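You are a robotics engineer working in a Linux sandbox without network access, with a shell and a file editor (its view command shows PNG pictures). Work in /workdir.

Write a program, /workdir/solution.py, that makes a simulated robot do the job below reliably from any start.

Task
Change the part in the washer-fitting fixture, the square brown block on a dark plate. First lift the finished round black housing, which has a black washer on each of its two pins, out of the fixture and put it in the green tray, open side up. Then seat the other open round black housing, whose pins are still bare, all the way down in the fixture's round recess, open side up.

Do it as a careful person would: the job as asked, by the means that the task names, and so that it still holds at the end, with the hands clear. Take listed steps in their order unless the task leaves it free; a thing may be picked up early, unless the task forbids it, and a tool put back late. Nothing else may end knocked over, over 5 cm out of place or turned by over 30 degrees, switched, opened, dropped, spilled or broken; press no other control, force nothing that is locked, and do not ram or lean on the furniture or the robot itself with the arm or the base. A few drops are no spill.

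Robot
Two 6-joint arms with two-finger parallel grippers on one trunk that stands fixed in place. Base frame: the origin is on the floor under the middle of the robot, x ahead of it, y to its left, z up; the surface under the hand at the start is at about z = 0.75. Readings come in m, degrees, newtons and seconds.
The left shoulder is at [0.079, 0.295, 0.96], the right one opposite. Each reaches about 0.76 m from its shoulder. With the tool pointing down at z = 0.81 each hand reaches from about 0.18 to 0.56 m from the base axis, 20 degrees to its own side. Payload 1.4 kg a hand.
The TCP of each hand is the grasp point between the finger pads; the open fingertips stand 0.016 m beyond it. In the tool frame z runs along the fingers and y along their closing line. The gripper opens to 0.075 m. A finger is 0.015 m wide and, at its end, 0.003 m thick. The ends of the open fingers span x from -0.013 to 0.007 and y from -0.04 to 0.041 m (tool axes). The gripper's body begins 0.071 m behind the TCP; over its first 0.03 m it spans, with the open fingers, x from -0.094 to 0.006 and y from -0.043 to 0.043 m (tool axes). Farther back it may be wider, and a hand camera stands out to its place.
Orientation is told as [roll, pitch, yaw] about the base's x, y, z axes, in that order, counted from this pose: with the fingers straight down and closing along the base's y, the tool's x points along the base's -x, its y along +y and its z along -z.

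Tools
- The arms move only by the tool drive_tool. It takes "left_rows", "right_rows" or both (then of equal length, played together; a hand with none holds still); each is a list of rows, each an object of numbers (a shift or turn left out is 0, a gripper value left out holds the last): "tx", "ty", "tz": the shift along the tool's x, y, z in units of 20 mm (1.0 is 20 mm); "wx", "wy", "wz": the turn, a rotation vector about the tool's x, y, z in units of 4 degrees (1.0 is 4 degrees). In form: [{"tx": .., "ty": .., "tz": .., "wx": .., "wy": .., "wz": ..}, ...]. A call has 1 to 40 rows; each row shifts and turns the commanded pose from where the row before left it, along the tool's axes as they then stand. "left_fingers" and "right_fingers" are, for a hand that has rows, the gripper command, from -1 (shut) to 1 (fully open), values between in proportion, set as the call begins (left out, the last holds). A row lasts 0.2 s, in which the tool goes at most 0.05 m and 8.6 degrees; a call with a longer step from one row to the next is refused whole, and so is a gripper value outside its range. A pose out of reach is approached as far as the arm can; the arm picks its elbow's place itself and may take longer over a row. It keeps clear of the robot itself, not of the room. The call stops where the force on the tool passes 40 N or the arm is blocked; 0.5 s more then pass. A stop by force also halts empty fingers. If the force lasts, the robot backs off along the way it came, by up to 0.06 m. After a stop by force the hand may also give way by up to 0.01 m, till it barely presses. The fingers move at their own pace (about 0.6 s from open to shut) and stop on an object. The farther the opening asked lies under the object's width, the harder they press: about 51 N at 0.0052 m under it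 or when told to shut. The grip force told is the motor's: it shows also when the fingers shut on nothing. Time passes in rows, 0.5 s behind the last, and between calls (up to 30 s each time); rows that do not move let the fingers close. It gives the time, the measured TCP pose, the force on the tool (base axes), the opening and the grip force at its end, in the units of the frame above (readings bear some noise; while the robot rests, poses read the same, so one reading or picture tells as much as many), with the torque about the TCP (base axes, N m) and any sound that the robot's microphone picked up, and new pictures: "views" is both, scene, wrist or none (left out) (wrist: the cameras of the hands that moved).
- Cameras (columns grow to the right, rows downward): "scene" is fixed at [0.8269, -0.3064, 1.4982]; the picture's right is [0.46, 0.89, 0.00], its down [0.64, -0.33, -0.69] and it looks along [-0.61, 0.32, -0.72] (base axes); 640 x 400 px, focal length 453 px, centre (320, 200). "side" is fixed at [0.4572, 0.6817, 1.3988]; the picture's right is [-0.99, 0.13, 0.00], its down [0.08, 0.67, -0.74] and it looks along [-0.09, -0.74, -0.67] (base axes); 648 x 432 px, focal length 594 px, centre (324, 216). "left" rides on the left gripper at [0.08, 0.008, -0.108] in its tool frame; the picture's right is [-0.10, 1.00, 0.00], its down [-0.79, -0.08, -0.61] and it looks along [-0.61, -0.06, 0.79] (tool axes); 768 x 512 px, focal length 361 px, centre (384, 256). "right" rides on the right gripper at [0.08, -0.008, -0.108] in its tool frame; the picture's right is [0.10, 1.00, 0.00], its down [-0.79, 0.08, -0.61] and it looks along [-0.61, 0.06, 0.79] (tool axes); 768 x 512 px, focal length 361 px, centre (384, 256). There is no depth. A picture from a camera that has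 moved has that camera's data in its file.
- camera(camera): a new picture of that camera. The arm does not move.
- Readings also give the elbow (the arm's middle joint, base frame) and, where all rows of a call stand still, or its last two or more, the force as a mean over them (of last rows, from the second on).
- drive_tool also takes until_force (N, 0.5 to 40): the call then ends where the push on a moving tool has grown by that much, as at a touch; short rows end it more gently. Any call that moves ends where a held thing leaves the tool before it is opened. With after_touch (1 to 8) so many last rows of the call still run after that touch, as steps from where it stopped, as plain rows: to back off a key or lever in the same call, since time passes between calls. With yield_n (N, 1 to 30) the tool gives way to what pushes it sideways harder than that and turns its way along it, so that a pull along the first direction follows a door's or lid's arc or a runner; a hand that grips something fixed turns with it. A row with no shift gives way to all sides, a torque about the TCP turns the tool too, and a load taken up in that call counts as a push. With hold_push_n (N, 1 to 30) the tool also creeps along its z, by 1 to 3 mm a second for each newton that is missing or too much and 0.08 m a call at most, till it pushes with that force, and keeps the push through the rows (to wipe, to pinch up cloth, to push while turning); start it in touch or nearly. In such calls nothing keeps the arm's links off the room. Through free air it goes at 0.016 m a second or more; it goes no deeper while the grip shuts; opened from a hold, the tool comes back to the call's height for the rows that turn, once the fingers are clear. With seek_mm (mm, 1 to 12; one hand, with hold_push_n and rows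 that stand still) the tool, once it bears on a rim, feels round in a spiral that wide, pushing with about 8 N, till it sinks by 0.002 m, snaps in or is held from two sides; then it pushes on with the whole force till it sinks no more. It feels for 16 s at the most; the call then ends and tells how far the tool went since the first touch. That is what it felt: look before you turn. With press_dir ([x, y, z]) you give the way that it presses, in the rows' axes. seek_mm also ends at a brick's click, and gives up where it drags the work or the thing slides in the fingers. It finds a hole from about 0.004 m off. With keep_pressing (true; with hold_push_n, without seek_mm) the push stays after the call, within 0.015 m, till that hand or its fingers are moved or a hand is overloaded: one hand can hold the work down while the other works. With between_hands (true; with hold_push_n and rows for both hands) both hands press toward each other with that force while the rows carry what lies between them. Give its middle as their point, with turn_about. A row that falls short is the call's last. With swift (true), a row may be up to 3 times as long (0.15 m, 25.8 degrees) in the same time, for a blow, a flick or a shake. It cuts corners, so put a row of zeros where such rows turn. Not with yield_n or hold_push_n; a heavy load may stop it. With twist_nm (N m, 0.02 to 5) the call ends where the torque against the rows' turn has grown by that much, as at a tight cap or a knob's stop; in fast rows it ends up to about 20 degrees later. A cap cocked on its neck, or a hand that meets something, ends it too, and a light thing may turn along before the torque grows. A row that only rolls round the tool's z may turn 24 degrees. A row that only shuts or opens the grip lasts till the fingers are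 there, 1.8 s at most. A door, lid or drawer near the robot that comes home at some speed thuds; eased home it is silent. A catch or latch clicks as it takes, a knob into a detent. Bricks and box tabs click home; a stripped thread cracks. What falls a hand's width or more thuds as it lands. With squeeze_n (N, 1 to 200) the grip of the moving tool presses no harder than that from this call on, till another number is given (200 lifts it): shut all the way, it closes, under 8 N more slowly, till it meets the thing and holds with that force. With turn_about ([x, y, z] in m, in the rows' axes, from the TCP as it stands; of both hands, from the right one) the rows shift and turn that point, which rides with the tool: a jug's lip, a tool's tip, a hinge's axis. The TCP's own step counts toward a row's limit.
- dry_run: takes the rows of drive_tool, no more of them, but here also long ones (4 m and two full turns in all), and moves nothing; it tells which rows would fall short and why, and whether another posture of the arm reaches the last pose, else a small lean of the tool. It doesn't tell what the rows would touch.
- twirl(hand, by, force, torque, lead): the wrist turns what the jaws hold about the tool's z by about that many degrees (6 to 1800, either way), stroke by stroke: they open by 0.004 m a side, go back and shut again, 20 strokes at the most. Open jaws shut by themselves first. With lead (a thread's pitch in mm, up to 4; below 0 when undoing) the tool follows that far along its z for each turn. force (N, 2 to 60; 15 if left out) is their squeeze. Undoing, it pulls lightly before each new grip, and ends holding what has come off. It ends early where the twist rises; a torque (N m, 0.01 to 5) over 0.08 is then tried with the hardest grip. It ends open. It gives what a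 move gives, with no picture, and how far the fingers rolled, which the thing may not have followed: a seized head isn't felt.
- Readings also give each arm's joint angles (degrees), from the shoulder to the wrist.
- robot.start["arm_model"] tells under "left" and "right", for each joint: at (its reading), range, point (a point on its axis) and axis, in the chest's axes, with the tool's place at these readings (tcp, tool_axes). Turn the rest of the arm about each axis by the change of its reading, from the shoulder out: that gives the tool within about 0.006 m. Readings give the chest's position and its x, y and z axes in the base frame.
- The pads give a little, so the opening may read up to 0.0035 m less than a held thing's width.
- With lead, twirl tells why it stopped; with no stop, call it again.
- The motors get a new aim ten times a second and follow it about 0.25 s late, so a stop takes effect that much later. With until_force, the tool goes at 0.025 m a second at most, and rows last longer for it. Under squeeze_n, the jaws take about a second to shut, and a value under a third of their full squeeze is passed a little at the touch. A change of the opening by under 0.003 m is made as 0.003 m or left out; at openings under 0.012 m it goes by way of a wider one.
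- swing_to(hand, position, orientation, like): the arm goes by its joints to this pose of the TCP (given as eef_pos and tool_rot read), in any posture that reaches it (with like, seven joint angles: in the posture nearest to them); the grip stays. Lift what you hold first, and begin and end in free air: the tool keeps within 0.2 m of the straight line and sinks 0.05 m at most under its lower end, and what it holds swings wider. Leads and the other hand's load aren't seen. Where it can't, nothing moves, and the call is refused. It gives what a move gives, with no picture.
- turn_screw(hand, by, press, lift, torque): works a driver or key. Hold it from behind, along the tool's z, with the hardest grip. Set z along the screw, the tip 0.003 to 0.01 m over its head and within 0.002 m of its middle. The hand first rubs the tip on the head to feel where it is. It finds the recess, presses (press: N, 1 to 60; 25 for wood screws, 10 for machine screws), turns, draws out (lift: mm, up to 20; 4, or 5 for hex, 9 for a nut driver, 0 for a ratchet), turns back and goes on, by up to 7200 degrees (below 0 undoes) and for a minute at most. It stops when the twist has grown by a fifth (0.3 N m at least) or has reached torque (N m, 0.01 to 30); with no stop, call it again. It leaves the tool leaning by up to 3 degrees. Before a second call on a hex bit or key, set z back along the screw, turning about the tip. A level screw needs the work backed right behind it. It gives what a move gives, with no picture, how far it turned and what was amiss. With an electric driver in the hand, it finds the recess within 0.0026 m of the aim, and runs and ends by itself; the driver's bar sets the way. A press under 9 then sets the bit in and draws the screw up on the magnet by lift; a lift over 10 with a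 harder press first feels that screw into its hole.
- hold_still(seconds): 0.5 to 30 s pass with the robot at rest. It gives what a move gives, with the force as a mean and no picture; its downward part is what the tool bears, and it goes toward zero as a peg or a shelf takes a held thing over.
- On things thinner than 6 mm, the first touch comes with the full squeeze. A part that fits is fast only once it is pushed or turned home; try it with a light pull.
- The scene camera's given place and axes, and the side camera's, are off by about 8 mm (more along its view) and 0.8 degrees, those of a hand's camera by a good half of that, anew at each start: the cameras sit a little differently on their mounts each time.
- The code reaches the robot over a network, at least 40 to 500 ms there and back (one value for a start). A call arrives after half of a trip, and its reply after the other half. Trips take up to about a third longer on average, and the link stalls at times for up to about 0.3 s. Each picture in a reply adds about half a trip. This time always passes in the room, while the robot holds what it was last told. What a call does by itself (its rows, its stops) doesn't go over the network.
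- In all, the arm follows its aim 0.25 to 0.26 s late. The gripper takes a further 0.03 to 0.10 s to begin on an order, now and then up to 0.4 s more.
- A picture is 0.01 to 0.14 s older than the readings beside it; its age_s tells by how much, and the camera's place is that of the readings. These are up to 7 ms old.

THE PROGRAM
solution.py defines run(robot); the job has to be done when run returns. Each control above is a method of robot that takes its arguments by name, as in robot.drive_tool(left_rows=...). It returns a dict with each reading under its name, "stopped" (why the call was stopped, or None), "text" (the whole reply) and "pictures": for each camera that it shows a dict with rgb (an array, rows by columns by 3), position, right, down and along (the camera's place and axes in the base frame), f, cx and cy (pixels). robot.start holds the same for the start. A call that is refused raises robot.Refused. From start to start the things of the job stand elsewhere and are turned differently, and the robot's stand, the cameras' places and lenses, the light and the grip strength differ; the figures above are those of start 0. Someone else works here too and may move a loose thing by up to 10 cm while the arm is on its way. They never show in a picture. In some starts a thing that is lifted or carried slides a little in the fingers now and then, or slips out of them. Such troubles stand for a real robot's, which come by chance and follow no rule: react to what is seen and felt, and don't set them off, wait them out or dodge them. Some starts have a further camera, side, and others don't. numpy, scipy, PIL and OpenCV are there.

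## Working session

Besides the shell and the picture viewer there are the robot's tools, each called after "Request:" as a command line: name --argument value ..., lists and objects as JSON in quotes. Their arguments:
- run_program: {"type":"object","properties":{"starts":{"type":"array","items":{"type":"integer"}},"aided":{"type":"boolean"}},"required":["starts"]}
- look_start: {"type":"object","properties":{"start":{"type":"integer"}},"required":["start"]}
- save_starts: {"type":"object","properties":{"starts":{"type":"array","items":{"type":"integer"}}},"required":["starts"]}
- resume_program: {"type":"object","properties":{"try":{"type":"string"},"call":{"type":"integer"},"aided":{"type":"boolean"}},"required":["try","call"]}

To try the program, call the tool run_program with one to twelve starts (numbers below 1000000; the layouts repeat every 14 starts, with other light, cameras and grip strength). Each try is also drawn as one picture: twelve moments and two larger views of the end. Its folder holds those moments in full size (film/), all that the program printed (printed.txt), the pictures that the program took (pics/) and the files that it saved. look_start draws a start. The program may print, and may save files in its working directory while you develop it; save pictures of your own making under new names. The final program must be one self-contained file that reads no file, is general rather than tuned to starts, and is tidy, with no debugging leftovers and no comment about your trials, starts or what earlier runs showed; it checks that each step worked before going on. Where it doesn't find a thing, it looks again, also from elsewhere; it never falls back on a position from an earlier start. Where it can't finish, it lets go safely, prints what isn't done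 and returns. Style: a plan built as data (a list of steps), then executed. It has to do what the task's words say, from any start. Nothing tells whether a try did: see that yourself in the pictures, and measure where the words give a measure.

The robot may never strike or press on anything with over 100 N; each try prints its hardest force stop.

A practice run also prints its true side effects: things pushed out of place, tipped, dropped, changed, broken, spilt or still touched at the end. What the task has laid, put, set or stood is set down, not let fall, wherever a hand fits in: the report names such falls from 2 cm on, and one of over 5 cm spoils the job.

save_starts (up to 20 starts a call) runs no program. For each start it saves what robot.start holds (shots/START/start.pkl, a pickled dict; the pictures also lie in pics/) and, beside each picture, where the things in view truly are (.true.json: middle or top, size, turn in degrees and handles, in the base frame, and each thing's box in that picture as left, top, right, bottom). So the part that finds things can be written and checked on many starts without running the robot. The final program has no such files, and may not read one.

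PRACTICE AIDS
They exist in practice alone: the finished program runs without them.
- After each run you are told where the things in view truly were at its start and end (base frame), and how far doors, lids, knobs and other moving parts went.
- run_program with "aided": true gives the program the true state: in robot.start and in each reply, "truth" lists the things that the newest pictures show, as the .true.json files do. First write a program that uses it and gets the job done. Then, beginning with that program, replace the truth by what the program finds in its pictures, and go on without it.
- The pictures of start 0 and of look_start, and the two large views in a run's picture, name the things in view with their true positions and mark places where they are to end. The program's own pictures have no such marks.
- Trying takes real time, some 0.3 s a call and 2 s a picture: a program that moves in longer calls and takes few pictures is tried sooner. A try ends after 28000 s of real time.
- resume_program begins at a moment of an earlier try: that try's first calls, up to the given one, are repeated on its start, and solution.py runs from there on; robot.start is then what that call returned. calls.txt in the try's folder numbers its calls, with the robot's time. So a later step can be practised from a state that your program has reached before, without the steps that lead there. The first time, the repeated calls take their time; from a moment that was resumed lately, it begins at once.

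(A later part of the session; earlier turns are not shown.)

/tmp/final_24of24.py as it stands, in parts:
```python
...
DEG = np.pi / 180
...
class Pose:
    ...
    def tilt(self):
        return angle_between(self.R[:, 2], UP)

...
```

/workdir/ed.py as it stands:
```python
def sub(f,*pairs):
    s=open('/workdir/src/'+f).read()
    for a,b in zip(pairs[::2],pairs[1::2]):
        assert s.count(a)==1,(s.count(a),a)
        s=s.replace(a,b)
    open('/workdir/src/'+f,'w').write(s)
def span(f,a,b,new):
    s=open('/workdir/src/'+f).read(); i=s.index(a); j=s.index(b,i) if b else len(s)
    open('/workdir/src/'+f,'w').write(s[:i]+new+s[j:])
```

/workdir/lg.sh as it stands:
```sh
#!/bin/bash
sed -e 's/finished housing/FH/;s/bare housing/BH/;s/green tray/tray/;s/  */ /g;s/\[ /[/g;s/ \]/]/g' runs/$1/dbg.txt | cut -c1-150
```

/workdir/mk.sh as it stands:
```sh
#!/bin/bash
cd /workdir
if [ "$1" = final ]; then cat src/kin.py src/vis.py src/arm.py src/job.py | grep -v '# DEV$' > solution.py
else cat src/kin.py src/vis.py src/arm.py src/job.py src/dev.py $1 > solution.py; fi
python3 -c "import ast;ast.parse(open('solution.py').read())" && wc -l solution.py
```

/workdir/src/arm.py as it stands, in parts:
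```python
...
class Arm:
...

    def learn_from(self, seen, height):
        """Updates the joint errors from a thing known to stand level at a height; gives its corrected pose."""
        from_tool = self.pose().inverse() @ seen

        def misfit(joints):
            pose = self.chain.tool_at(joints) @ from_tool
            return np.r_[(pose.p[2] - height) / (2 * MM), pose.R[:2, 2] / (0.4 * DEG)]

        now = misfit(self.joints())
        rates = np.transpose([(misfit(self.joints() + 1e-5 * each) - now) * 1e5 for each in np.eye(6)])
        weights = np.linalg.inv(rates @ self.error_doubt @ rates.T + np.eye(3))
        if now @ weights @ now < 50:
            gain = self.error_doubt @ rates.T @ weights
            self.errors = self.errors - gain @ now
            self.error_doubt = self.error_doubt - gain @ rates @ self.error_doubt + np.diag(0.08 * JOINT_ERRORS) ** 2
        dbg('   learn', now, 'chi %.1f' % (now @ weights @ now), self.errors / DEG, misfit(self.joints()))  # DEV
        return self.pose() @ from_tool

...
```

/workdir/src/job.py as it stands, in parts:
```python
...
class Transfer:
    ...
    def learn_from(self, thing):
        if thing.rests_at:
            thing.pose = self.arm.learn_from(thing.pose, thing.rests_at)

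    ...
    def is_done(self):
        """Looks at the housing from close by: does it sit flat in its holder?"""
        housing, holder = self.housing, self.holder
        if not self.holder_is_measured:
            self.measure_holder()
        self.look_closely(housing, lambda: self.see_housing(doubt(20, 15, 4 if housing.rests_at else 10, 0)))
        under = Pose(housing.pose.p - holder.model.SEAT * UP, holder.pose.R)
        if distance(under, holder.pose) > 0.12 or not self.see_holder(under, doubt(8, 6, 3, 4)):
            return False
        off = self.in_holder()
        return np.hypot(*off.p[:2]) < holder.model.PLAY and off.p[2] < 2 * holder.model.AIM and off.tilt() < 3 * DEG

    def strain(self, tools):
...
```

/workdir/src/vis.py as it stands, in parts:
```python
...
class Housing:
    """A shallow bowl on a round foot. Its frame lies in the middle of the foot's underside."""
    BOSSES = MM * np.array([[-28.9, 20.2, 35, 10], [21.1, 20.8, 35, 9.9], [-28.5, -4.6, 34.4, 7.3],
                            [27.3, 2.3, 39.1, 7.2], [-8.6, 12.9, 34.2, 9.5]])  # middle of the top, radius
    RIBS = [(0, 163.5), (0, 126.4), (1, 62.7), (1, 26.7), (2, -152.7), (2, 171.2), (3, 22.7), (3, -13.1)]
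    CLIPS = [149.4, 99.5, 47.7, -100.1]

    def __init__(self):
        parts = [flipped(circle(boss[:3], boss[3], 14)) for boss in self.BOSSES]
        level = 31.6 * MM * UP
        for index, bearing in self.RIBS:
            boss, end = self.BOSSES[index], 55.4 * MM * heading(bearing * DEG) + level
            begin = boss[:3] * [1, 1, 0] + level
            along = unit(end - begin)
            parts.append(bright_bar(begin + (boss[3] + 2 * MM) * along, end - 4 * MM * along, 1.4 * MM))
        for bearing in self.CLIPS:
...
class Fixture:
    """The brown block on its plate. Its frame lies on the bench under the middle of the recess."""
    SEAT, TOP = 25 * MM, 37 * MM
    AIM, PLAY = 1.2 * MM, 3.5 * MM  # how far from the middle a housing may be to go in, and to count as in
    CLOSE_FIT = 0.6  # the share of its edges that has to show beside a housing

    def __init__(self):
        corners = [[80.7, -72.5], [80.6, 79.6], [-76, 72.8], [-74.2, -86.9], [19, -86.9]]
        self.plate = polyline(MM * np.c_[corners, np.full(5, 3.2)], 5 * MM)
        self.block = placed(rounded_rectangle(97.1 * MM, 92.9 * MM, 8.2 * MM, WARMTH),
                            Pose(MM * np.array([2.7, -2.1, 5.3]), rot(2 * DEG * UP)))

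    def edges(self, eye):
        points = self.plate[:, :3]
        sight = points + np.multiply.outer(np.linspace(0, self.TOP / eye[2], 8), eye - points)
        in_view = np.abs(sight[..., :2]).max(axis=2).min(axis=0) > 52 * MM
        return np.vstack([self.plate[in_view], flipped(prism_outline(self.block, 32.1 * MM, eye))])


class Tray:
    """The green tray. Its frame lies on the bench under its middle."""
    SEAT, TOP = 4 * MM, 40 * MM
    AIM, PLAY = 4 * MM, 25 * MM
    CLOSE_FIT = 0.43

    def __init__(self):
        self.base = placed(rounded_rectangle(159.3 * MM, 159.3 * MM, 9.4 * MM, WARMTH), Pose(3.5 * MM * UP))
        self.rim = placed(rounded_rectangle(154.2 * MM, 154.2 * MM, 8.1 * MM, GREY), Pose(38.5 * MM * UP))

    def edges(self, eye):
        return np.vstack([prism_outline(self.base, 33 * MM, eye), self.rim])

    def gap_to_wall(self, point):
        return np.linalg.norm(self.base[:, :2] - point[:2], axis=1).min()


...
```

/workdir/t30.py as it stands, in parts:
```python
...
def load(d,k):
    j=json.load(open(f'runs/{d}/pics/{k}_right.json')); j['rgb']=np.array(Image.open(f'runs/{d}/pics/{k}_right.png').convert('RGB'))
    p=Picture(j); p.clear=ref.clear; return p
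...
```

View /workdir/v/a.png

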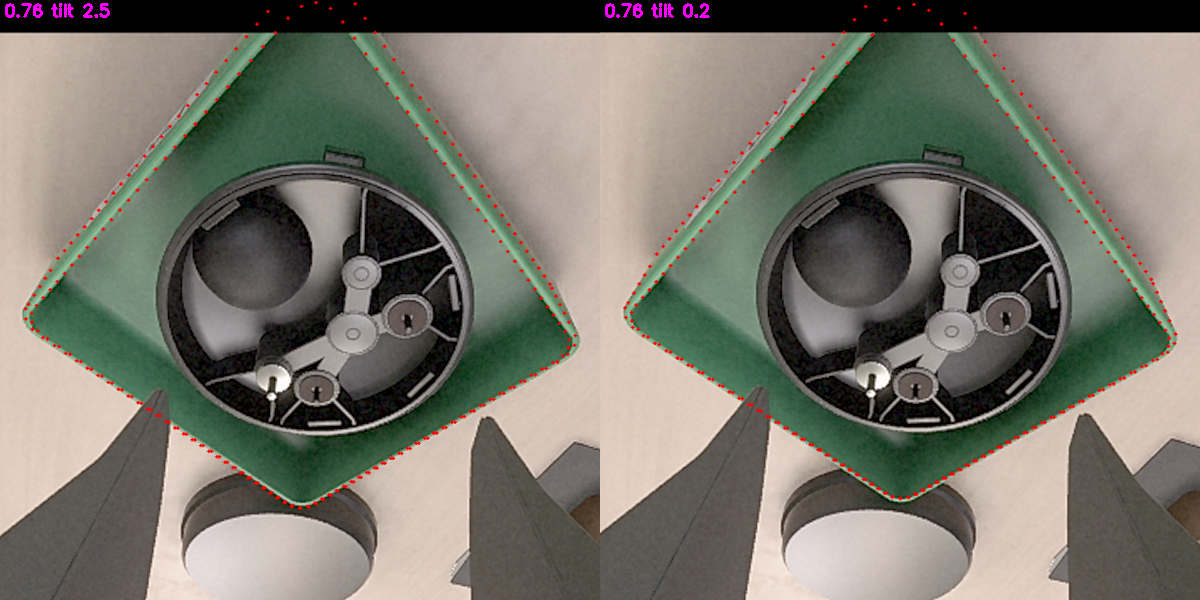

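```bash
cd /workdir && python3 - <<'E'
from ed import *
sub('vis.py','''    CLIPS = [149.4, 99.5, 47.7, -100.1]
''','''    CLIPS = [149.4, 99.5, 47.7, -100.1]
    TILT_ERROR = 0.4 * DEG  # of a fit from close by
''','''has to show beside a housing
''','''has to show beside a housing
    TILT_ERROR = 0.4 * DEG
''','''    CLOSE_FIT = 0.43
''','''    CLOSE_FIT = 0.43
    TILT_ERROR = 1.5 * DEG  # thin walls seen edge-on tell little of the tilt
''')
sub('arm.py','def learn_from(self, seen, height):','def learn_from(self, seen, height, tilt_error):','pose.R[:2, 2] / (0.4 * DEG)]','pose.R[:2, 2] / tilt_error]')
sub('job.py','self.arm.learn_from(thing.pose, thing.rests_at)','self.arm.learn_from(thing.pose, thing.rests_at, thing.model.TILT_ERROR)',
'''        return np.hypot(*off.p[:2]) < holder.model.PLAY and off.p[2] < 2 * holder.model.AIM and off.tilt() < 3 * DEG
''','''        return (np.hypot(*off.p[:2]) < holder.model.PLAY and off.p[2] < 2 * holder.model.AIM
                and off.tilt() < 2 * DEG + 3 * holder.model.TILT_ERROR)
''')
E
./mk.sh
```

```text
1072 solution.py
```

Request:
run_program --starts '[420001,700001]'

```text
start 420001: the program ran to its end; ended at 150 s after 82 calls; force stops 0; side effects: none; picture: runs/023_start420001/film.png
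truly, at the start (base frame, m): fully fitted round housing middle [0.57, 0.069, 0.8], turned -90.0 degrees; pass tray top [0.462, -0.191, 0.754], turned -25.0 degrees; empty round housing middle [0.426, 0.338, 0.775], turned -73.0 degrees; brown nest top [0.57, 0.07, 0.775], turned -90.0 degrees; rubber washer middle [0.591, 0.099, 0.81], turned -90.0 degrees; pass tray middle [0.462, -0.191, 0.77], turned -25.0 degrees; rubber washer middle [0.591, 0.049, 0.81], turned -90.0 degrees; brown nest fixture middle [0.573, 0.066, 0.769], turned -90.0 degrees; tablet middle [0.646, 0.446, 0.799], turned -9.0 degrees; tablet button middle [0.68, 0.342, 0.761], slid to -0.0 (shut 0.0, open 0.001)
truly, at the end (base frame, m): fully fitted round housing middle [0.462, -0.19, 0.779], turned -24.0 degrees; pass tray top [0.462, -0.191, 0.754], turned -25.0 degrees; empty round housing middle [0.57, 0.068, 0.8], turned -116.0 degrees; brown nest top [0.57, 0.07, 0.775], turned -90.0 degrees; rubber washer middle [0.443, -0.159, 0.789], turned -24.0 degrees; pass tray middle [0.462, -0.191, 0.77], turned -25.0 degrees; rubber washer middle [0.489, -0.179, 0.789], turned -24.0 degrees; tablet middle [0.646, 0.446, 0.799], turned -9.0 degrees
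truly, parts that move: tablet button slides from 0 (shut) to 1 (open) mm: -0 at the start, -0 to -0 on the way, -0 at the end; console power switch turns from 0 (shut) to 50 (open) degrees: 50 at the start, 50 to 50 on the way, 50 at the end; inspect button slides from 0 (shut) to 3 (open) mm: -0 at the start, -0 to -0 on the way, -0 at the end; reset button slides from 0 (shut) to 3 (open) mm: -0 at the start, -0 to -0 on the way, -0 at the end; clear button slides from 0 (shut) to 3 (open) mm: -0 at the start, -0 to -0 on the way, -0 at the end; green button slides from 0 (shut) to 3 (open) mm: -0 at the start, -0 to -0 on the way, -0 at the end; black box lid turns from 0 (shut) to 170 (open) degrees: -0 at the start, -0 to -0 on the way, -0 at the end
Trying to seat the bare housing in the fixture: the bare housing is no longer where it was.
The part is changed.

start 700001: the program ran to its end; ended at 151 s after 70 calls; force stops 0; side effects: none; picture: runs/023_start700001/film.png
truly, at the start (base frame, m): fully fitted round housing middle [0.57, 0.069, 0.8], turned -90.0 degrees; pass tray top [0.462, -0.191, 0.754], turned -25.0 degrees; empty round housing middle [0.426, 0.338, 0.775], turned -73.0 degrees; brown nest top [0.57, 0.07, 0.775], turned -90.0 degrees; pass tray middle [0.462, -0.191, 0.77], turned -25.0 degrees; rubber washer middle [0.591, 0.099, 0.81], turned -90.0 degrees; rubber washer middle [0.591, 0.049, 0.81], turned -90.0 degrees; brown nest fixture middle [0.573, 0.066, 0.769], turned -90.0 degrees; housing cover middle [0.645, -0.14, 0.765], turned -90.0 degrees; tablet button middle [0.68, 0.342, 0.761], slid to -0.0 (shut 0.0, open 0.001); tablet middle [0.646, 0.446, 0.799], turned -9.0 degrees
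truly, at the end (base frame, m): fully fitted round housing middle [0.463, -0.19, 0.779], turned -32.0 degrees; pass tray top [0.462, -0.191, 0.754], turned -25.0 degrees; empty round housing middle [0.571, 0.069, 0.8], turned -105.0 degrees; brown nest top [0.57, 0.07, 0.775], turned -90.0 degrees; rubber washer middle [0.448, -0.157, 0.789], turned -32.0 degrees; pass tray middle [0.462, -0.191, 0.77], turned -25.0 degrees; rubber washer middle [0.492, -0.183, 0.789], turned -32.0 degrees; tablet middle [0.646, 0.446, 0.799], turned -9.0 degrees; brown nest fixture middle [0.573, 0.066, 0.769], turned -90.0 degrees
truly, parts that move: tablet button slides from 0 (shut) to 1 (open) mm: -0 at the start, -0 to -0 on the way, -0 at the end; console power switch turns from 0 (shut) to 50 (open) degrees: 50 at the start, 50 to 50 on the way, 50 at the end; reset button slides from 0 (shut) to 3 (open) mm: -0 at the start, -0 to -0 on the way, -0 at the end; clear button slides from 0 (shut) to 3 (open) mm: -0 at the start, -0 to -0 on the way, -0 at the end; green button slides from 0 (shut) to 3 (open) mm: -0 at the start, -0 to -0 on the way, -0 at the end; black box lid turns from 0 (shut) to 170 (open) degrees: -0 at the start, -0 to -0 on the way, -0 at the end
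The part is changed.
```

```bash
cd /workdir && ./mk.sh final && for r in 420001 700001; do ./lg.sh 023_start$r | grep "see tray\|learn" | head -11 | cut -c1-100; done
```

```text
1018 solution.py
see tray 0.81 [21. -2.5 4.7] tilt 4.5 REL [91.4 262.3 4.8] 4.6 
 learn [2.4 -2.7 -1.3] chi 1.6 [0. -0. 0.4 3.1 0.6 -0.] [0.3 -0.6 -0.3]
 learn [3.7 -3.3 -0.3] chi 3.2 [-0. 0.5 0. 4.2 -0. 0.2] [0.9 -0. 0.2]
 learn [1.5 0.3 0.5] chi 1.3 [-0. 0.9 -0.2 4. -0. 0.2] [0.7 0.3 0.4]
see tray 0.78 [-9.9 3.3 -1.8] tilt 0.4 REL [8.4 -6.4 65.4] 0.9 
see tray 0.73 [0.3 2.5 -0.8] tilt 0.6 REL [-3. -2.8 39.6] 0.5 
see tray 0.75 [-1. 0.6 -2.1] tilt 0.6 REL [0.5 -1.7 9.5] 0.4 
see tray 0.77 [-0.5 0.1 -2.3] tilt 0.5 REL [-0.4 -0.5 2.3] 0.2 
see tray 0.77 [6.6 0.3 -4.] tilt 3.3 REL [-6.1 -0.3 8.4] 4.0 
 learn [-2.3 8.5 7.2] chi 2.3 [0. -0. -0.3 -1.5 4.2 -0.2] [0.6 0.2 0.1]
 learn [0. 0. -2.2] chi 1.8 [0. -0. -0.3 -1.4 3.5 -0.6] [-0. -0. -0.8]
see tray 0.88 [-1.1 11.5 4.7] tilt 3.9 REL [113.5 248. 9.8] 3.7 
 learn [2.4 -2.5 -0.4] chi 1.0 [-0. 0.1 0.5 2.5 -0.2 0.] [0.2 -0.5 -0.1]
 learn [3.2 -2.7 -1.7] chi 1.9 [0. 0.4 0.3 3.7 -0.3 -0.] [0.6 -0. 0.]
 learn [1.5 -0.2 -0.4] chi 0.9 [0. 0.6 0.2 3.8 -0.3 -0.1] [0.6 0.1 -0.]
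see tray 0.78 [-8. -0.7 -2.2] tilt 0.5 REL [10. -1. 70.] 1.7 
see tray 0.65 [-0.5 0.1 -1.6] tilt 0.6 REL [-2.1 -1.9 41.7] 0.3 
see tray 0.65 [-0.6 1.4 -2.6] tilt 0.6 REL [0.4 -1.5 12.] 0.0 
see tray 0.68 [-1. 1.4 -2.6] tilt 0.4 REL [-0.2 -0.7 2.9] 0.6 
see tray 0.79 [5.5 0.4 -4.] tilt 3.4 REL [-5. -0.4 8.4] 4.1 
 learn [-1.4 8.3 7.3] chi 2.3 [0. 0. -0.2 -1.5 4.2 -0.2] [0.5 0.3 0.1]
 learn [0.2 -0.9 -2.2] chi 2.1 [-0. 0. -0.2 -1.3 3.6 -0.5] [0. -0.4 -0.8]
```

```bash
cd /workdir && cp solution.py src/final_v2.txt && grep -c "dbg\|DEV\|pickle" solution.py; awk 'length>120' solution.py | wc -l
```

```text
0
0
```

Request:
run_program --starts '[560000,560001,560002,560003,560004,560005,560006,560007,560008,560009,560010,560011]'

```text
start 560000: the program ran to its end; ended at 161 s after 84 calls; force stops 0; side effects: none; picture: runs/024_start560000/film.png
truly, at the start (base frame, m): fully fitted round housing middle [0.52, 0.069, 0.8], turned -90.0 degrees; pass tray top [0.347, -0.189, 0.754], turned 40.0 degrees; empty round housing middle [0.33, 0.255, 0.775], turned 21.0 degrees; brown nest top [0.52, 0.07, 0.775], turned -90.0 degrees; pass tray middle [0.347, -0.189, 0.77], turned 40.0 degrees; rubber washer middle [0.541, 0.099, 0.81], turned -90.0 degrees; rubber washer middle [0.541, 0.049, 0.81], turned -90.0 degrees; brown nest fixture middle [0.523, 0.066, 0.769], turned -90.0 degrees; housing cover middle [0.595, -0.14, 0.765], turned -90.0 degrees; tablet button middle [0.63, 0.342, 0.761], slid to -0.0 (shut 0.0, open 0.001)
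truly, at the end (base frame, m): fully fitted round housing middle [0.348, -0.19, 0.779], turned -41.0 degrees; pass tray top [0.347, -0.189, 0.754], turned 40.0 degrees; empty round housing middle [0.521, 0.07, 0.8], turned 33.0 degrees; brown nest top [0.52, 0.07, 0.775], turned -90.0 degrees; rubber washer middle [0.378, -0.188, 0.789], turned -41.0 degrees; rubber washer middle [0.339, -0.155, 0.789], turned -41.0 degrees; pass tray middle [0.347, -0.189, 0.77], turned 40.0 degrees; tablet middle [0.596, 0.446, 0.799], turned -9.0 degrees; housing cover middle [0.595, -0.14, 0.765], turned -90.0 degrees; tablet button middle [0.63, 0.342, 0.761], slid to -0.0 (shut 0.0, open 0.001); brown nest fixture middle [0.523, 0.066, 0.769], turned -90.0 degrees
truly, parts that move: tablet button slides from 0 (shut) to 1 (open) mm: -0 at the start, -0 to -0 on the way, -0 at the end; green button slides from 0 (shut) to 3 (open) mm: -0 at the start, -0 to -0 on the way, -0 at the end; console power switch turns from 0 (shut) to 50 (open) degrees: 50 at the start, 50 to 50 on the way, 50 at the end; black box lid turns from 0 (shut) to 170 (open) degrees: -0 at the start, -0 to -0 on the way, -0 at the end
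Trying to seat the bare housing in the fixture: the bare housing is no longer where it was.
The part is changed.

start 560001: the program ran to its end; ended at 125 s after 64 calls; force stops 0; side effects: none; picture: runs/024_start560001/film.png
truly, at the start (base frame, m): fully fitted round housing middle [0.57, 0.069, 0.8], turned -90.0 degrees; pass tray top [0.462, -0.191, 0.754], turned -25.0 degrees; empty round housing middle [0.426, 0.338, 0.775], turned -73.0 degrees; brown nest top [0.57, 0.07, 0.775], turned -90.0 degrees; pass tray middle [0.462, -0.191, 0.77], turned -25.0 degrees; rubber washer middle [0.591, 0.099, 0.81], turned -90.0 degrees; rubber washer middle [0.591, 0.049, 0.81], turned -90.0 degrees; brown nest fixture middle [0.573, 0.066, 0.769], turned -90.0 degrees; housing cover middle [0.645, -0.14, 0.765], turned -90.0 degrees; tablet middle [0.646, 0.446, 0.799], turned -9.0 degrees; tablet button middle [0.68, 0.342, 0.761], slid to -0.0 (shut 0.0, open 0.001)
truly, at the end (base frame, m): fully fitted round housing middle [0.463, -0.191, 0.779], turned -32.0 degrees; pass tray top [0.462, -0.191, 0.754], turned -25.0 degrees; empty round housing middle [0.57, 0.069, 0.8], turned -106.0 degrees; brown nest top [0.57, 0.07, 0.775], turned -90.0 degrees; rubber washer middle [0.448, -0.158, 0.789], turned -32.0 degrees; pass tray middle [0.462, -0.191, 0.77], turned -25.0 degrees; rubber washer middle [0.492, -0.184, 0.789], turned -32.0 degrees; tablet middle [0.646, 0.446, 0.799], turned -9.0 degrees
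truly, parts that move: tablet button slides from 0 (shut) to 1 (open) mm: -0 at the start, -0 to -0 on the way, -0 at the end; console power switch turns from 0 (shut) to 50 (open) degrees: 50 at the start, 50 to 50 on the way, 50 at the end; inspect button slides from 0 (shut) to 3 (open) mm: -0 at the start, -0 to -0 on the way, -0 at the end; reset button slides from 0 (shut) to 3 (open) mm: -0 at the start, -0 to -0 on the way, -0 at the end; clear button slides from 0 (shut) to 3 (open) mm: -0 at the start, -0 to -0 on the way, -0 at the end; green button slides from 0 (shut) to 3 (open) mm: -0 at the start, -0 to -0 on the way, -0 at the end; black box lid turns from 0 (shut) to 170 (open) degrees: -0 at the start, -0 to -0 on the way, -0 at the end
The part is changed.

start 560002: the program ran to its end; ended at 161 s after 96 calls; force stops 0; side effects: none; picture: runs/024_start560002/film.png
truly, at the start (base frame, m): fully fitted round housing middle [0.52, -0.031, 0.8], turned -90.0 degrees; pass tray top [0.395, -0.389, 0.754], turned 96.0 degrees; empty round housing middle [0.317, 0.182, 0.775], turned -90.0 degrees; brown nest top [0.52, -0.03, 0.775], turned -90.0 degrees; pass tray middle [0.395, -0.389, 0.77], turned 96.0 degrees; rubber washer middle [0.541, -0.051, 0.81], turned -90.0 degrees; rubber washer middle [0.541, -0.001, 0.81], turned -90.0 degrees; housing cover middle [0.595, -0.24, 0.765], turned -90.0 degrees; brown nest fixture middle [0.523, -0.034, 0.769], turned -90.0 degrees
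truly, at the end (base frame, m): fully fitted round housing middle [0.396, -0.392, 0.779], turned -76.0 degrees; pass tray top [0.395, -0.389, 0.754], turned 96.0 degrees; empty round housing middle [0.519, -0.029, 0.8], turned -171.0 degrees; brown nest top [0.52, -0.03, 0.775], turned -90.0 degrees; rubber washer middle [0.409, -0.358, 0.789], turned -76.0 degrees; rubber washer middle [0.422, -0.407, 0.789], turned -76.0 degrees; pass tray middle [0.395, -0.389, 0.77], turned 96.0 degrees; tablet middle [0.596, 0.346, 0.799], turned -9.0 degrees; housing cover middle [0.595, -0.24, 0.765], turned -90.0 degrees; tablet button middle [0.63, 0.242, 0.761], slid to -0.0 (shut 0.0, open 0.001); black box lid middle [0.66, 0.434, 0.806], turned to -0.0 degrees (shut 0.0, open 170.0); brown nest fixture middle [0.523, -0.033, 0.769], turned -90.0 degrees; black accessory box middle [0.66, 0.433, 0.777], turned -99.0 degrees
truly, parts that move: tablet button slides from 0 (shut) to 1 (open) mm: -0 at the start, -0 to -0 on the way, -0 at the end; black box lid turns from 0 (shut) to 170 (open) degrees: -0 at the start, -0 to -0 on the way, -0 at the end; console power switch turns from 0 (shut) to 50 (open) degrees: 50 at the start, 50 to 50 on the way, 50 at the end; green button slides from 0 (shut) to 3 (open) mm: -0 at the start, -0 to -0 on the way, -0 at the end
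Trying to seat the bare housing in the fixture: the bare housing is no longer where it was.
Trying to seat the bare housing in the fixture: the bare housing has slid to the fingertips.
The part is changed.

start 560003: the program ran to its end; ended at 156 s after 91 calls; force stops 0; side effects: none; picture: runs/024_start560003/film.png
truly, at the start (base frame, m): fully fitted round housing middle [0.52, -0.031, 0.8], turned -90.0 degrees; pass tray top [0.356, -0.247, 0.754], turned 75.0 degrees; empty round housing middle [0.354, 0.228, 0.775], turned 88.0 degrees; brown nest top [0.52, -0.03, 0.775], turned -90.0 degrees; rubber washer middle [0.541, -0.001, 0.81], turned -90.0 degrees; rubber washer middle [0.541, -0.051, 0.81], turned -90.0 degrees; brown nest fixture middle [0.523, -0.034, 0.769], turned -90.0 degrees; pass tray middle [0.356, -0.247, 0.77], turned 75.0 degrees; tablet button middle [0.63, 0.242, 0.761], slid to -0.0 (shut 0.0, open 0.001); tablet middle [0.596, 0.346, 0.799], turned -9.0 degrees
truly, at the end (base frame, m): fully fitted round housing middle [0.359, -0.243, 0.779], turned -23.0 degrees; pass tray top [0.356, -0.247, 0.754], turned 75.0 degrees; empty round housing middle [0.519, -0.031, 0.8], turned 165.0 degrees; brown nest top [0.52, -0.03, 0.775], turned -90.0 degrees; rubber washer middle [0.339, -0.213, 0.789], turned -23.0 degrees; rubber washer middle [0.386, -0.232, 0.789], turned -23.0 degrees; pass tray middle [0.356, -0.247, 0.77], turned 75.0 degrees; tablet middle [0.596, 0.346, 0.799], turned -9.0 degrees; housing cover middle [0.595, -0.24, 0.765], turned -90.0 degrees; tablet button middle [0.63, 0.242, 0.761], slid to -0.0 (shut 0.0, open 0.001); black box lid middle [0.66, 0.434, 0.806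], turned to -0.0 degrees (shut 0.0, open 170.0); black accessory box middle [0.66, 0.433, 0.777], turned -99.0 degrees
truly, parts that move: tablet button slides from 0 (shut) to 1 (open) mm: -0 at the start, -0 to -0 on the way, -0 at the end; black box lid turns from 0 (shut) to 170 (open) degrees: -0 at the start, -0 to -0 on the way, -0 at the end; console power switch turns from 0 (shut) to 50 (open) degrees: 50 at the start, 50 to 50 on the way, 50 at the end; inspect button slides from 0 (shut) to 3 (open) mm: -0 at the start, -0 to -0 on the way, -0 at the end; green button slides from 0 (shut) to 3 (open) mm: -0 at the start, -0 to -0 on the way, -0 at the end
Trying to seat the bare housing in the fixture: the left arm stopped short (stopped in row 9 (left hand): the held thing left the tool; the commanded pose is now the measured one).
The part is changed.

start 560004: the program ran to its end; ended at 118 s after 67 calls; force stops 0; side effects: none; picture: runs/024_start560004/film.png
truly, at the start (base frame, m): fully fitted round housing middle [0.52, 0.019, 0.8], turned -90.0 degrees; pass tray top [0.325, -0.268, 0.754], turned 36.0 degrees; empty round housing middle [0.348, 0.244, 0.775], turned 122.0 degrees; brown nest top [0.52, 0.02, 0.775], turned -90.0 degrees; pass tray middle [0.325, -0.268, 0.77], turned 36.0 degrees; rubber washer middle [0.541, 0.049, 0.81], turned -90.0 degrees; rubber washer middle [0.541, -0.001, 0.81], turned -90.0 degrees; brown nest fixture middle [0.523, 0.016, 0.769], turned -90.0 degrees; housing cover middle [0.595, -0.19, 0.765], turned -90.0 degrees
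truly, at the end (base frame, m): fully fitted round housing middle [0.325, -0.267, 0.779], turned -52.0 degrees; pass tray top [0.325, -0.268, 0.754], turned 36.0 degrees; empty round housing middle [0.519, 0.019, 0.8], turned 172.0 degrees; brown nest top [0.52, 0.02, 0.775], turned -90.0 degrees; rubber washer middle [0.355, -0.27, 0.789], turned -52.0 degrees; rubber washer middle [0.323, -0.231, 0.789], turned -52.0 degrees; pass tray middle [0.325, -0.268, 0.77], turned 36.0 degrees; tablet middle [0.596, 0.396, 0.799], turned -9.0 degrees; housing cover middle [0.595, -0.19, 0.765], turned -90.0 degrees
truly, parts that move: black box lid turns from 0 (shut) to 170 (open) degrees: -0 at the start, -0 to -0 on the way, -0 at the end; tablet button slides from 0 (shut) to 1 (open) mm: -0 at the start, -0 to -0 on the way, -0 at the end; console power switch turns from 0 (shut) to 50 (open) degrees: 50 at the start, 50 to 50 on the way, 50 at the end; green button slides from 0 (shut) to 3 (open) mm: -0 at the start, -0 to -0 on the way, -0 at the end
The part is changed.

start 560005: the program ran to its end; ended at 122 s after 65 calls; force stops 0; side effects: none; picture: runs/024_start560005/film.png
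truly, at the start (base frame, m): fully fitted round housing middle [0.52, -0.031, 0.8], turned -90.0 degrees; pass tray top [0.332, -0.168, 0.754], turned 10.0 degrees; empty round housing middle [0.341, 0.212, 0.775], turned 52.0 degrees; brown nest top [0.52, -0.03, 0.775], turned -90.0 degrees; pass tray middle [0.332, -0.168, 0.77], turned 10.0 degrees; rubber washer middle [0.541, -0.051, 0.81], turned -90.0 degrees; rubber washer middle [0.541, -0.001, 0.81], turned -90.0 degrees; brown nest fixture middle [0.523, -0.034, 0.769], turned -90.0 degrees; housing cover middle [0.595, -0.24, 0.765], turned -90.0 degrees; tablet middle [0.596, 0.346, 0.799], turned -9.0 degrees; tablet button middle [0.63, 0.242, 0.761], slid to -0.0 (shut 0.0, open 0.001)
truly, at the end (base frame, m): fully fitted round housing middle [0.332, -0.167, 0.779], turned 4.0 degrees; pass tray top [0.332, -0.168, 0.754], turned 10.0 degrees; empty round housing middle [0.52, -0.03, 0.8], turned 153.0 degrees; brown nest top [0.52, -0.03, 0.775], turned -90.0 degrees; rubber washer middle [0.301, -0.149, 0.789], turned 4.0 degrees; rubber washer middle [0.351, -0.145, 0.789], turned 4.0 degrees; pass tray middle [0.332, -0.168, 0.77], turned 10.0 degrees; tablet middle [0.596, 0.346, 0.799], turned -9.0 degrees; housing cover middle [0.595, -0.24, 0.765], turned -90.0 degrees; black box lid middle [0.66, 0.435, 0.806], turned to -0.0 degrees (shut 0.0, open 170.0); brown nest fixture middle [0.523, -0.034, 0.769], turned -90.0 degrees; black accessory box middle [0.66, 0.433, 0.777], turned -99.0 degrees
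truly, parts that move: tablet button slides from 0 (shut) to 1 (open) mm: -0 at the start, -0 to -0 on the way, -0 at the end; black box lid turns from 0 (shut) to 170 (open) degrees: -0 at the start, -0 to -0 on the way, -0 at the end; console power switch turns from 0 (shut) to 50 (open) degrees: 50 at the start, 50 to 50 on the way, 50 at the end; green button slides from 0 (shut) to 3 (open) mm: -0 at the start, -0 to -0 on the way, -0 at the end
The part is changed.

start 560006: the program ran to its end; ended at 148 s after 87 calls; force stops 0; side effects: none; picture: runs/024_start560006/film.png
truly, at the start (base frame, m): fully fitted round housing middle [0.52, 0.019, 0.8], turned -90.0 degrees; pass tray top [0.364, -0.289, 0.754], turned -112.0 degrees; empty round housing middle [0.356, 0.314, 0.775], turned 0.0 degrees; brown nest top [0.52, 0.02, 0.775], turned -90.0 degrees; pass tray middle [0.364, -0.289, 0.77], turned -112.0 degrees; rubber washer middle [0.541, 0.049, 0.81], turned -90.0 degrees; rubber washer middle [0.541, -0.001, 0.81], turned -90.0 degrees; brown nest fixture middle [0.523, 0.016, 0.769], turned -90.0 degrees; housing cover middle [0.595, -0.19, 0.765], turned -90.0 degrees; tablet button middle [0.63, 0.292, 0.761], slid to -0.0 (shut 0.0, open 0.001); tablet middle [0.596, 0.396, 0.799], turned -9.0 degrees
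truly, at the end (base frame, m): fully fitted round housing middle [0.363, -0.289, 0.779], turned -25.0 degrees; pass tray top [0.364, -0.289, 0.754], turned -112.0 degrees; empty round housing middle [0.522, 0.02, 0.8], turned 37.0 degrees; brown nest top [0.521, 0.02, 0.775], turned -90.0 degrees; rubber washer middle [0.345, -0.257, 0.789], turned -25.0 degrees; rubber washer middle [0.391, -0.278, 0.789], turned -25.0 degrees; pass tray middle [0.364, -0.289, 0.77], turned -112.0 degrees; tablet middle [0.596, 0.396, 0.799], turned -9.0 degrees; housing cover middle [0.595, -0.19, 0.765], turned -90.0 degrees; tablet button middle [0.63, 0.292, 0.761], slid to -0.0 (shut 0.0, open 0.001); black box lid middle [0.66, 0.484, 0.806], turned to -0.0 degrees (shut 0.0, open 170.0); black accessory box middle [0.66, 0.483, 0.777], turned -99.0 degrees
truly, parts that move: tablet button slides from 0 (shut) to 1 (open) mm: -0 at the start, -0 to -0 on the way, -0 at the end; black box lid turns from 0 (shut) to 170 (open) degrees: -0 at the start, -0 to -0 on the way, -0 at the end; console power switch turns from 0 (shut) to 50 (open) degrees: 50 at the start, 50 to 50 on the way, 50 at the end; inspect button slides from 0 (shut) to 3 (open) mm: -0 at the start, -0 to -0 on the way, -0 at the end; green button slides from 0 (shut) to 3 (open) mm: -0 at the start, -0 to -0 on the way, -0 at the end
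The part is changed.

start 560007: the program ran to its end; ended at 138 s after 68 calls; force stops 0; side effects: none; picture: runs/024_start560007/film.png
truly, at the start (base frame, m): fully fitted round housing middle [0.52, 0.019, 0.8], turned -90.0 degrees; pass tray top [0.318, -0.275, 0.754], turned -148.0 degrees; empty round housing middle [0.326, 0.286, 0.775], turned -88.0 degrees; brown nest top [0.52, 0.02, 0.775], turned -90.0 degrees; pass tray middle [0.318, -0.275, 0.77], turned -148.0 degrees; rubber washer middle [0.541, 0.049, 0.81], turned -90.0 degrees; rubber washer middle [0.541, -0.001, 0.81], turned -90.0 degrees; brown nest fixture middle [0.523, 0.016, 0.769], turned -90.0 degrees; housing cover middle [0.595, -0.19, 0.765], turned -90.0 degrees; tablet button middle [0.63, 0.292, 0.761], slid to -0.0 (shut 0.0, open 0.001); tablet middle [0.596, 0.396, 0.799], turned -9.0 degrees
truly, at the end (base frame, m): fully fitted round housing middle [0.318, -0.273, 0.779], turned -53.0 degrees; pass tray top [0.318, -0.275, 0.754], turned -148.0 degrees; empty round housing middle [0.52, 0.018, 0.8], turned -111.0 degrees; brown nest top [0.52, 0.02, 0.775], turned -90.0 degrees; rubber washer middle [0.348, -0.277, 0.789], turned -53.0 degrees; rubber washer middle [0.317, -0.237, 0.789], turned -53.0 degrees; pass tray middle [0.318, -0.275, 0.77], turned -148.0 degrees; tablet middle [0.596, 0.396, 0.799], turned -9.0 degrees; housing cover middle [0.595, -0.19, 0.765], turned -90.0 degrees; tablet button middle [0.63, 0.292, 0.761], slid to -0.0 (shut 0.0, open 0.001); black box lid middle [0.66, 0.484, 0.806], turned to -0.0 degrees (shut 0.0, open 170.0)
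truly, parts that move: tablet button slides from 0 (shut) to 1 (open) mm: -0 at the start, -0 to -0 on the way, -0 at the end; black box lid turns from 0 (shut) to 170 (open) degrees: -0 at the start, -0 to -0 on the way, -0 at the end; console power switch turns from 0 (shut) to 50 (open) degrees: 50 at the start, 50 to 50 on the way, 50 at the end; inspect button slides from 0 (shut) to 3 (open) mm: -0 at the start, -0 to -0 on the way, -0 at the end; green button slides from 0 (shut) to 3 (open) mm: -0 at the start, -0 to -0 on the way, -0 at the end
Trying to seat the bare housing in the fixture: the bare housing is no longer where it was.
The part is changed.

start 560008: the program ran to its end; ended at 170 s after 97 calls; force stops 0; side effects: none; picture: runs/024_start560008/film.png
truly, at the start (base frame, m): fully fitted round housing middle [0.52, -0.031, 0.8], turned -90.0 degrees; pass tray top [0.334, -0.331, 0.754], turned 99.0 degrees; empty round housing middle [0.345, 0.208, 0.775], turned -155.0 degrees; brown nest top [0.52, -0.03, 0.775], turned -90.0 degrees; pass tray middle [0.334, -0.331, 0.77], turned 99.0 degrees; rubber washer middle [0.541, -0.051, 0.81], turned -90.0 degrees; brown nest fixture middle [0.523, -0.034, 0.769], turned -90.0 degrees; housing cover middle [0.595, -0.24, 0.765], turned -90.0 degrees; rubber washer middle [0.541, -0.001, 0.81], turned -90.0 degrees
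truly, at the end (base frame, m): fully fitted round housing middle [0.335, -0.331, 0.779], turned -5.0 degrees; pass tray top [0.334, -0.331, 0.754], turned 99.0 degrees; empty round housing middle [0.52, -0.028, 0.8], turned 126.0 degrees; brown nest top [0.52, -0.03, 0.775], turned -90.0 degrees; rubber washer middle [0.307, -0.308, 0.789], turned -5.0 degrees; rubber washer middle [0.357, -0.312, 0.789], turned -5.0 degrees; pass tray middle [0.334, -0.331, 0.77], turned 99.0 degrees; tablet middle [0.596, 0.346, 0.799], turned -9.0 degrees; housing cover middle [0.595, -0.24, 0.765], turned -90.0 degrees; brown nest fixture middle [0.523, -0.034, 0.769], turned -90.0 degrees; tablet button middle [0.63, 0.242, 0.761], slid to -0.0 (shut 0.0, open 0.001); black box lid middle [0.66, 0.434, 0.806], turned to -0.0 degrees (shut 0.0, open 170.0)
truly, parts that move: tablet button slides from 0 (shut) to 1 (open) mm: -0 at the start, -0 to -0 on the way, -0 at the end; black box lid turns from 0 (shut) to 170 (open) degrees: -0 at the start, -0 to -0 on the way, -0 at the end; console power switch turns from 0 (shut) to 50 (open) degrees: 50 at the start, 50 to 50 on the way, 50 at the end; inspect button slides from 0 (shut) to 3 (open) mm: -0 at the start, -0 to -0 on the way, -0 at the end; reset button slides from 0 (shut) to 3 (open) mm: -0 at the start, -0 to -0 on the way, -0 at the end; clear button slides from 0 (shut) to 3 (open) mm: -0 at the start, -0 to -0 on the way, -0 at the end; green button slides from 0 (shut) to 3 (open) mm: -0 at the start, -0 to -0 on the way, -0 at the end
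Trying to put the finished housing in the green tray: the right arm stopped short (stopped in row 8 (right hand): the held thing left the tool; the commanded pose is now the measured one).
Trying to seat the bare housing in the fixture: the bare housing is no longer where it was.
The part is changed.

start 560009: the program ran to its end; ended at 153 s after 89 calls; force stops 0; side effects: none; picture: runs/024_start560009/film.png
truly, at the start (base frame, m): fully fitted round housing middle [0.57, 0.019, 0.8], turned -90.0 degrees; pass tray top [0.418, -0.224, 0.754], turned 155.0 degrees; empty round housing middle [0.437, 0.261, 0.775], turned -120.0 degrees; brown nest top [0.57, 0.02, 0.775], turned -90.0 degrees; pass tray middle [0.418, -0.224, 0.77], turned 155.0 degrees; rubber washer middle [0.591, 0.049, 0.81], turned -90.0 degrees; rubber washer middle [0.591, -0.001, 0.81], turned -90.0 degrees; brown nest fixture middle [0.573, 0.016, 0.769], turned -90.0 degrees
truly, at the end (base frame, m): fully fitted round housing middle [0.417, -0.222, 0.779], turned -24.0 degrees; pass tray top [0.418, -0.224, 0.754], turned 155.0 degrees; empty round housing middle [0.57, 0.02, 0.8], turned 134.0 degrees; brown nest top [0.57, 0.02, 0.775], turned -90.0 degrees; rubber washer middle [0.398, -0.191, 0.789], turned -24.0 degrees; rubber washer middle [0.444, -0.211, 0.789], turned -24.0 degrees; pass tray middle [0.418, -0.224, 0.77], turned 155.0 degrees; tablet middle [0.646, 0.396, 0.799], turned -9.0 degrees; housing cover middle [0.645, -0.19, 0.765], turned -90.0 degrees; tablet button middle [0.68, 0.292, 0.761], slid to -0.0 (shut 0.0, open 0.001)
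truly, parts that move: tablet button slides from 0 (shut) to 1 (open) mm: -0 at the start, -0 to -0 on the way, -0 at the end; console power switch turns from 0 (shut) to 50 (open) degrees: 50 at the start, 50 to 50 on the way, 50 at the end; green button slides from 0 (shut) to 3 (open) mm: -0 at the start, -0 to -0 on the way, -0 at the end; black box lid turns from 0 (shut) to 170 (open) degrees: -0 at the start, -0 to -0 on the way, -0 at the end
Trying to seat the bare housing in the fixture: the bare housing is no longer where it was.
The part is changed.

start 560010: the program ran to its end; ended at 145 s after 66 calls; force stops 0; side effects: none; picture: runs/024_start560010/film.png
truly, at the start (base frame, m): fully fitted round housing middle [0.47, 0.069, 0.8], turned -90.0 degrees; pass tray top [0.351, -0.271, 0.754], turned 144.0 degrees; empty round housing middle [0.345, 0.288, 0.775], turned 140.0 degrees; brown nest top [0.47, 0.07, 0.775], turned -90.0 degrees; rubber washer middle [0.491, 0.099, 0.81], turned -90.0 degrees; rubber washer middle [0.491, 0.049, 0.81], turned -90.0 degrees; brown nest fixture middle [0.473, 0.066, 0.769], turned -90.0 degrees; pass tray middle [0.351, -0.271, 0.77], turned 144.0 degrees; housing cover middle [0.545, -0.14, 0.765], turned -90.0 degrees; tablet button middle [0.58, 0.342, 0.761], slid to -0.0 (shut 0.0, open 0.001); tablet middle [0.546, 0.446, 0.799], turned -9.0 degrees
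truly, at the end (base frame, m): fully fitted round housing middle [0.351, -0.272, 0.779], turned -27.0 degrees; pass tray top [0.351, -0.271, 0.754], turned 144.0 degrees; empty round housing middle [0.47, 0.069, 0.8], turned 164.0 degrees; brown nest top [0.47, 0.07, 0.775], turned -90.0 degrees; rubber washer middle [0.334, -0.24, 0.789], turned -27.0 degrees; rubber washer middle [0.38, -0.263, 0.789], turned -27.0 degrees; pass tray middle [0.351, -0.271, 0.77], turned 144.0 degrees; tablet middle [0.546, 0.446, 0.799], turned -9.0 degrees; tablet button middle [0.58, 0.342, 0.761], slid to -0.0 (shut 0.0, open 0.001); housing cover middle [0.545, -0.14, 0.765], turned -90.0 degrees; brown nest fixture middle [0.473, 0.066, 0.769], turned -90.0 degrees; black box lid middle [0.61, 0.534, 0.806], turned to -0.0 degrees (shut 0.0, open 170.0); green push-button switch middle [0.651, 0.376, 0.767], turned -23.0 degrees; reject tray middle [0.56, -0.595, 0.77], turned -90.0 degrees; black accessory box middle [0.61, 0.533, 0.777], turned -99.0 degrees
truly, parts that move: tablet button slides from 0 (shut) to 1 (open) mm: -0 at the start, -0 to -0 on the way, -0 at the end; black box lid turns from 0 (shut) to 170 (open) degrees: -0 at the start, -0 to -0 on the way, -0 at the end; green button slides from 0 (shut) to 3 (open) mm: -0 at the start, -0 to -0 on the way, -0 at the end; console power switch turns from 0 (shut) to 50 (open) degrees: 50 at the start, 50 to 50 on the way, 50 at the end
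The part is changed.

start 560011: the program ran to its end; ended at 142 s after 83 calls; force stops 0; side effects: none; picture: runs/024_start560011/film.png
truly, at the start (base frame, m): fully fitted round housing middle [0.52, -0.031, 0.8], turned -90.0 degrees; pass tray top [0.308, -0.293, 0.754], turned 101.0 degrees; empty round housing middle [0.353, 0.184, 0.775], turned 117.0 degrees; brown nest top [0.52, -0.03, 0.775], turned -90.0 degrees; pass tray middle [0.308, -0.293, 0.77], turned 101.0 degrees; rubber washer middle [0.541, -0.051, 0.81], turned -90.0 degrees; housing cover middle [0.595, -0.24, 0.765], turned -90.0 degrees; brown nest fixture middle [0.523, -0.034, 0.769], turned -90.0 degrees; rubber washer middle [0.541, -0.001, 0.81], turned -90.0 degrees
truly, at the end (base frame, m): fully fitted round housing middle [0.31, -0.292, 0.779], turned -10.0 degrees; pass tray top [0.308, -0.293, 0.754], turned 101.0 degrees; empty round housing middle [0.519, -0.029, 0.8], turned 169.0 degrees; brown nest top [0.52, -0.03, 0.775], turned -90.0 degrees; rubber washer middle [0.284, -0.267, 0.789], turned -10.0 degrees; rubber washer middle [0.334, -0.275, 0.789], turned -10.0 degrees; pass tray middle [0.308, -0.293, 0.77], turned 101.0 degrees; tablet middle [0.596, 0.346, 0.799], turned -9.0 degrees; housing cover middle [0.595, -0.24, 0.765], turned -90.0 degrees; tablet button middle [0.63, 0.242, 0.761], slid to -0.0 (shut 0.0, open 0.001); black box lid middle [0.66, 0.434, 0.806], turned to -0.0 degrees (shut 0.0, open 170.0); black accessory box middle [0.66, 0.433, 0.777], turned -99.0 degrees
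truly, parts that move: tablet button slides from 0 (shut) to 1 (open) mm: -0 at the start, -0 to -0 on the way, -0 at the end; black box lid turns from 0 (shut) to 170 (open) degrees: -0 at the start, -0 to -0 on the way, -0 at the end; console power switch turns from 0 (shut) to 50 (open) degrees: 50 at the start, 50 to 50 on the way, 50 at the end; green button slides from 0 (shut) to 3 (open) mm: -0 at the start, -0 to -0 on the way, -0 at the end
Trying to seat the bare housing in the fixture: the bare housing is no longer where it was.
The part is changed.
```

```bash
cd /workdir && cmp solution.py runs/024_start560000/solution.py && echo "tested file in place" && python3 - <<'E'
import json,glob,numpy as np
for d in sorted(glob.glob('runs/024_*')):
    out=[]
    for side in ('right','left'):
        P=np.array([json.load(open(f))['position'] for f in sorted(glob.glob(d+f'/pics/*{side}.json'))])*1000
        D=np.diff(P,axis=0); out.append(int(np.sum((D[:,2]>18)&(D[:,2]<38)&(np.hypot(D[:,0],D[:,1])<12))))
    print(d[9:],'lifted for another try (tray, fixture):',out)
E
```

```text
tested file in place
start560000 lifted for another try (tray, fixture): [0, 0]
start560001 lifted for another try (tray, fixture): [0, 0]
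start560002 lifted for another try (tray, fixture): [0, 0]
start560003 lifted for another try (tray, fixture): [0, 0]
start560004 lifted for another try (tray, fixture): [0, 0]
start560005 lifted for another try (tray, fixture): [0, 0]
start560006 lifted for another try (tray, fixture): [0, 1]
start560007 lifted for another try (tray, fixture): [0, 0]
start560008 lifted for another try (tray, fixture): [0, 0]
start560009 lifted for another try (tray, fixture): [0, 1]
start560010 lifted for another try (tray, fixture): [0, 0]
start560011 lifted for another try (tray, fixture): [0, 0]
```

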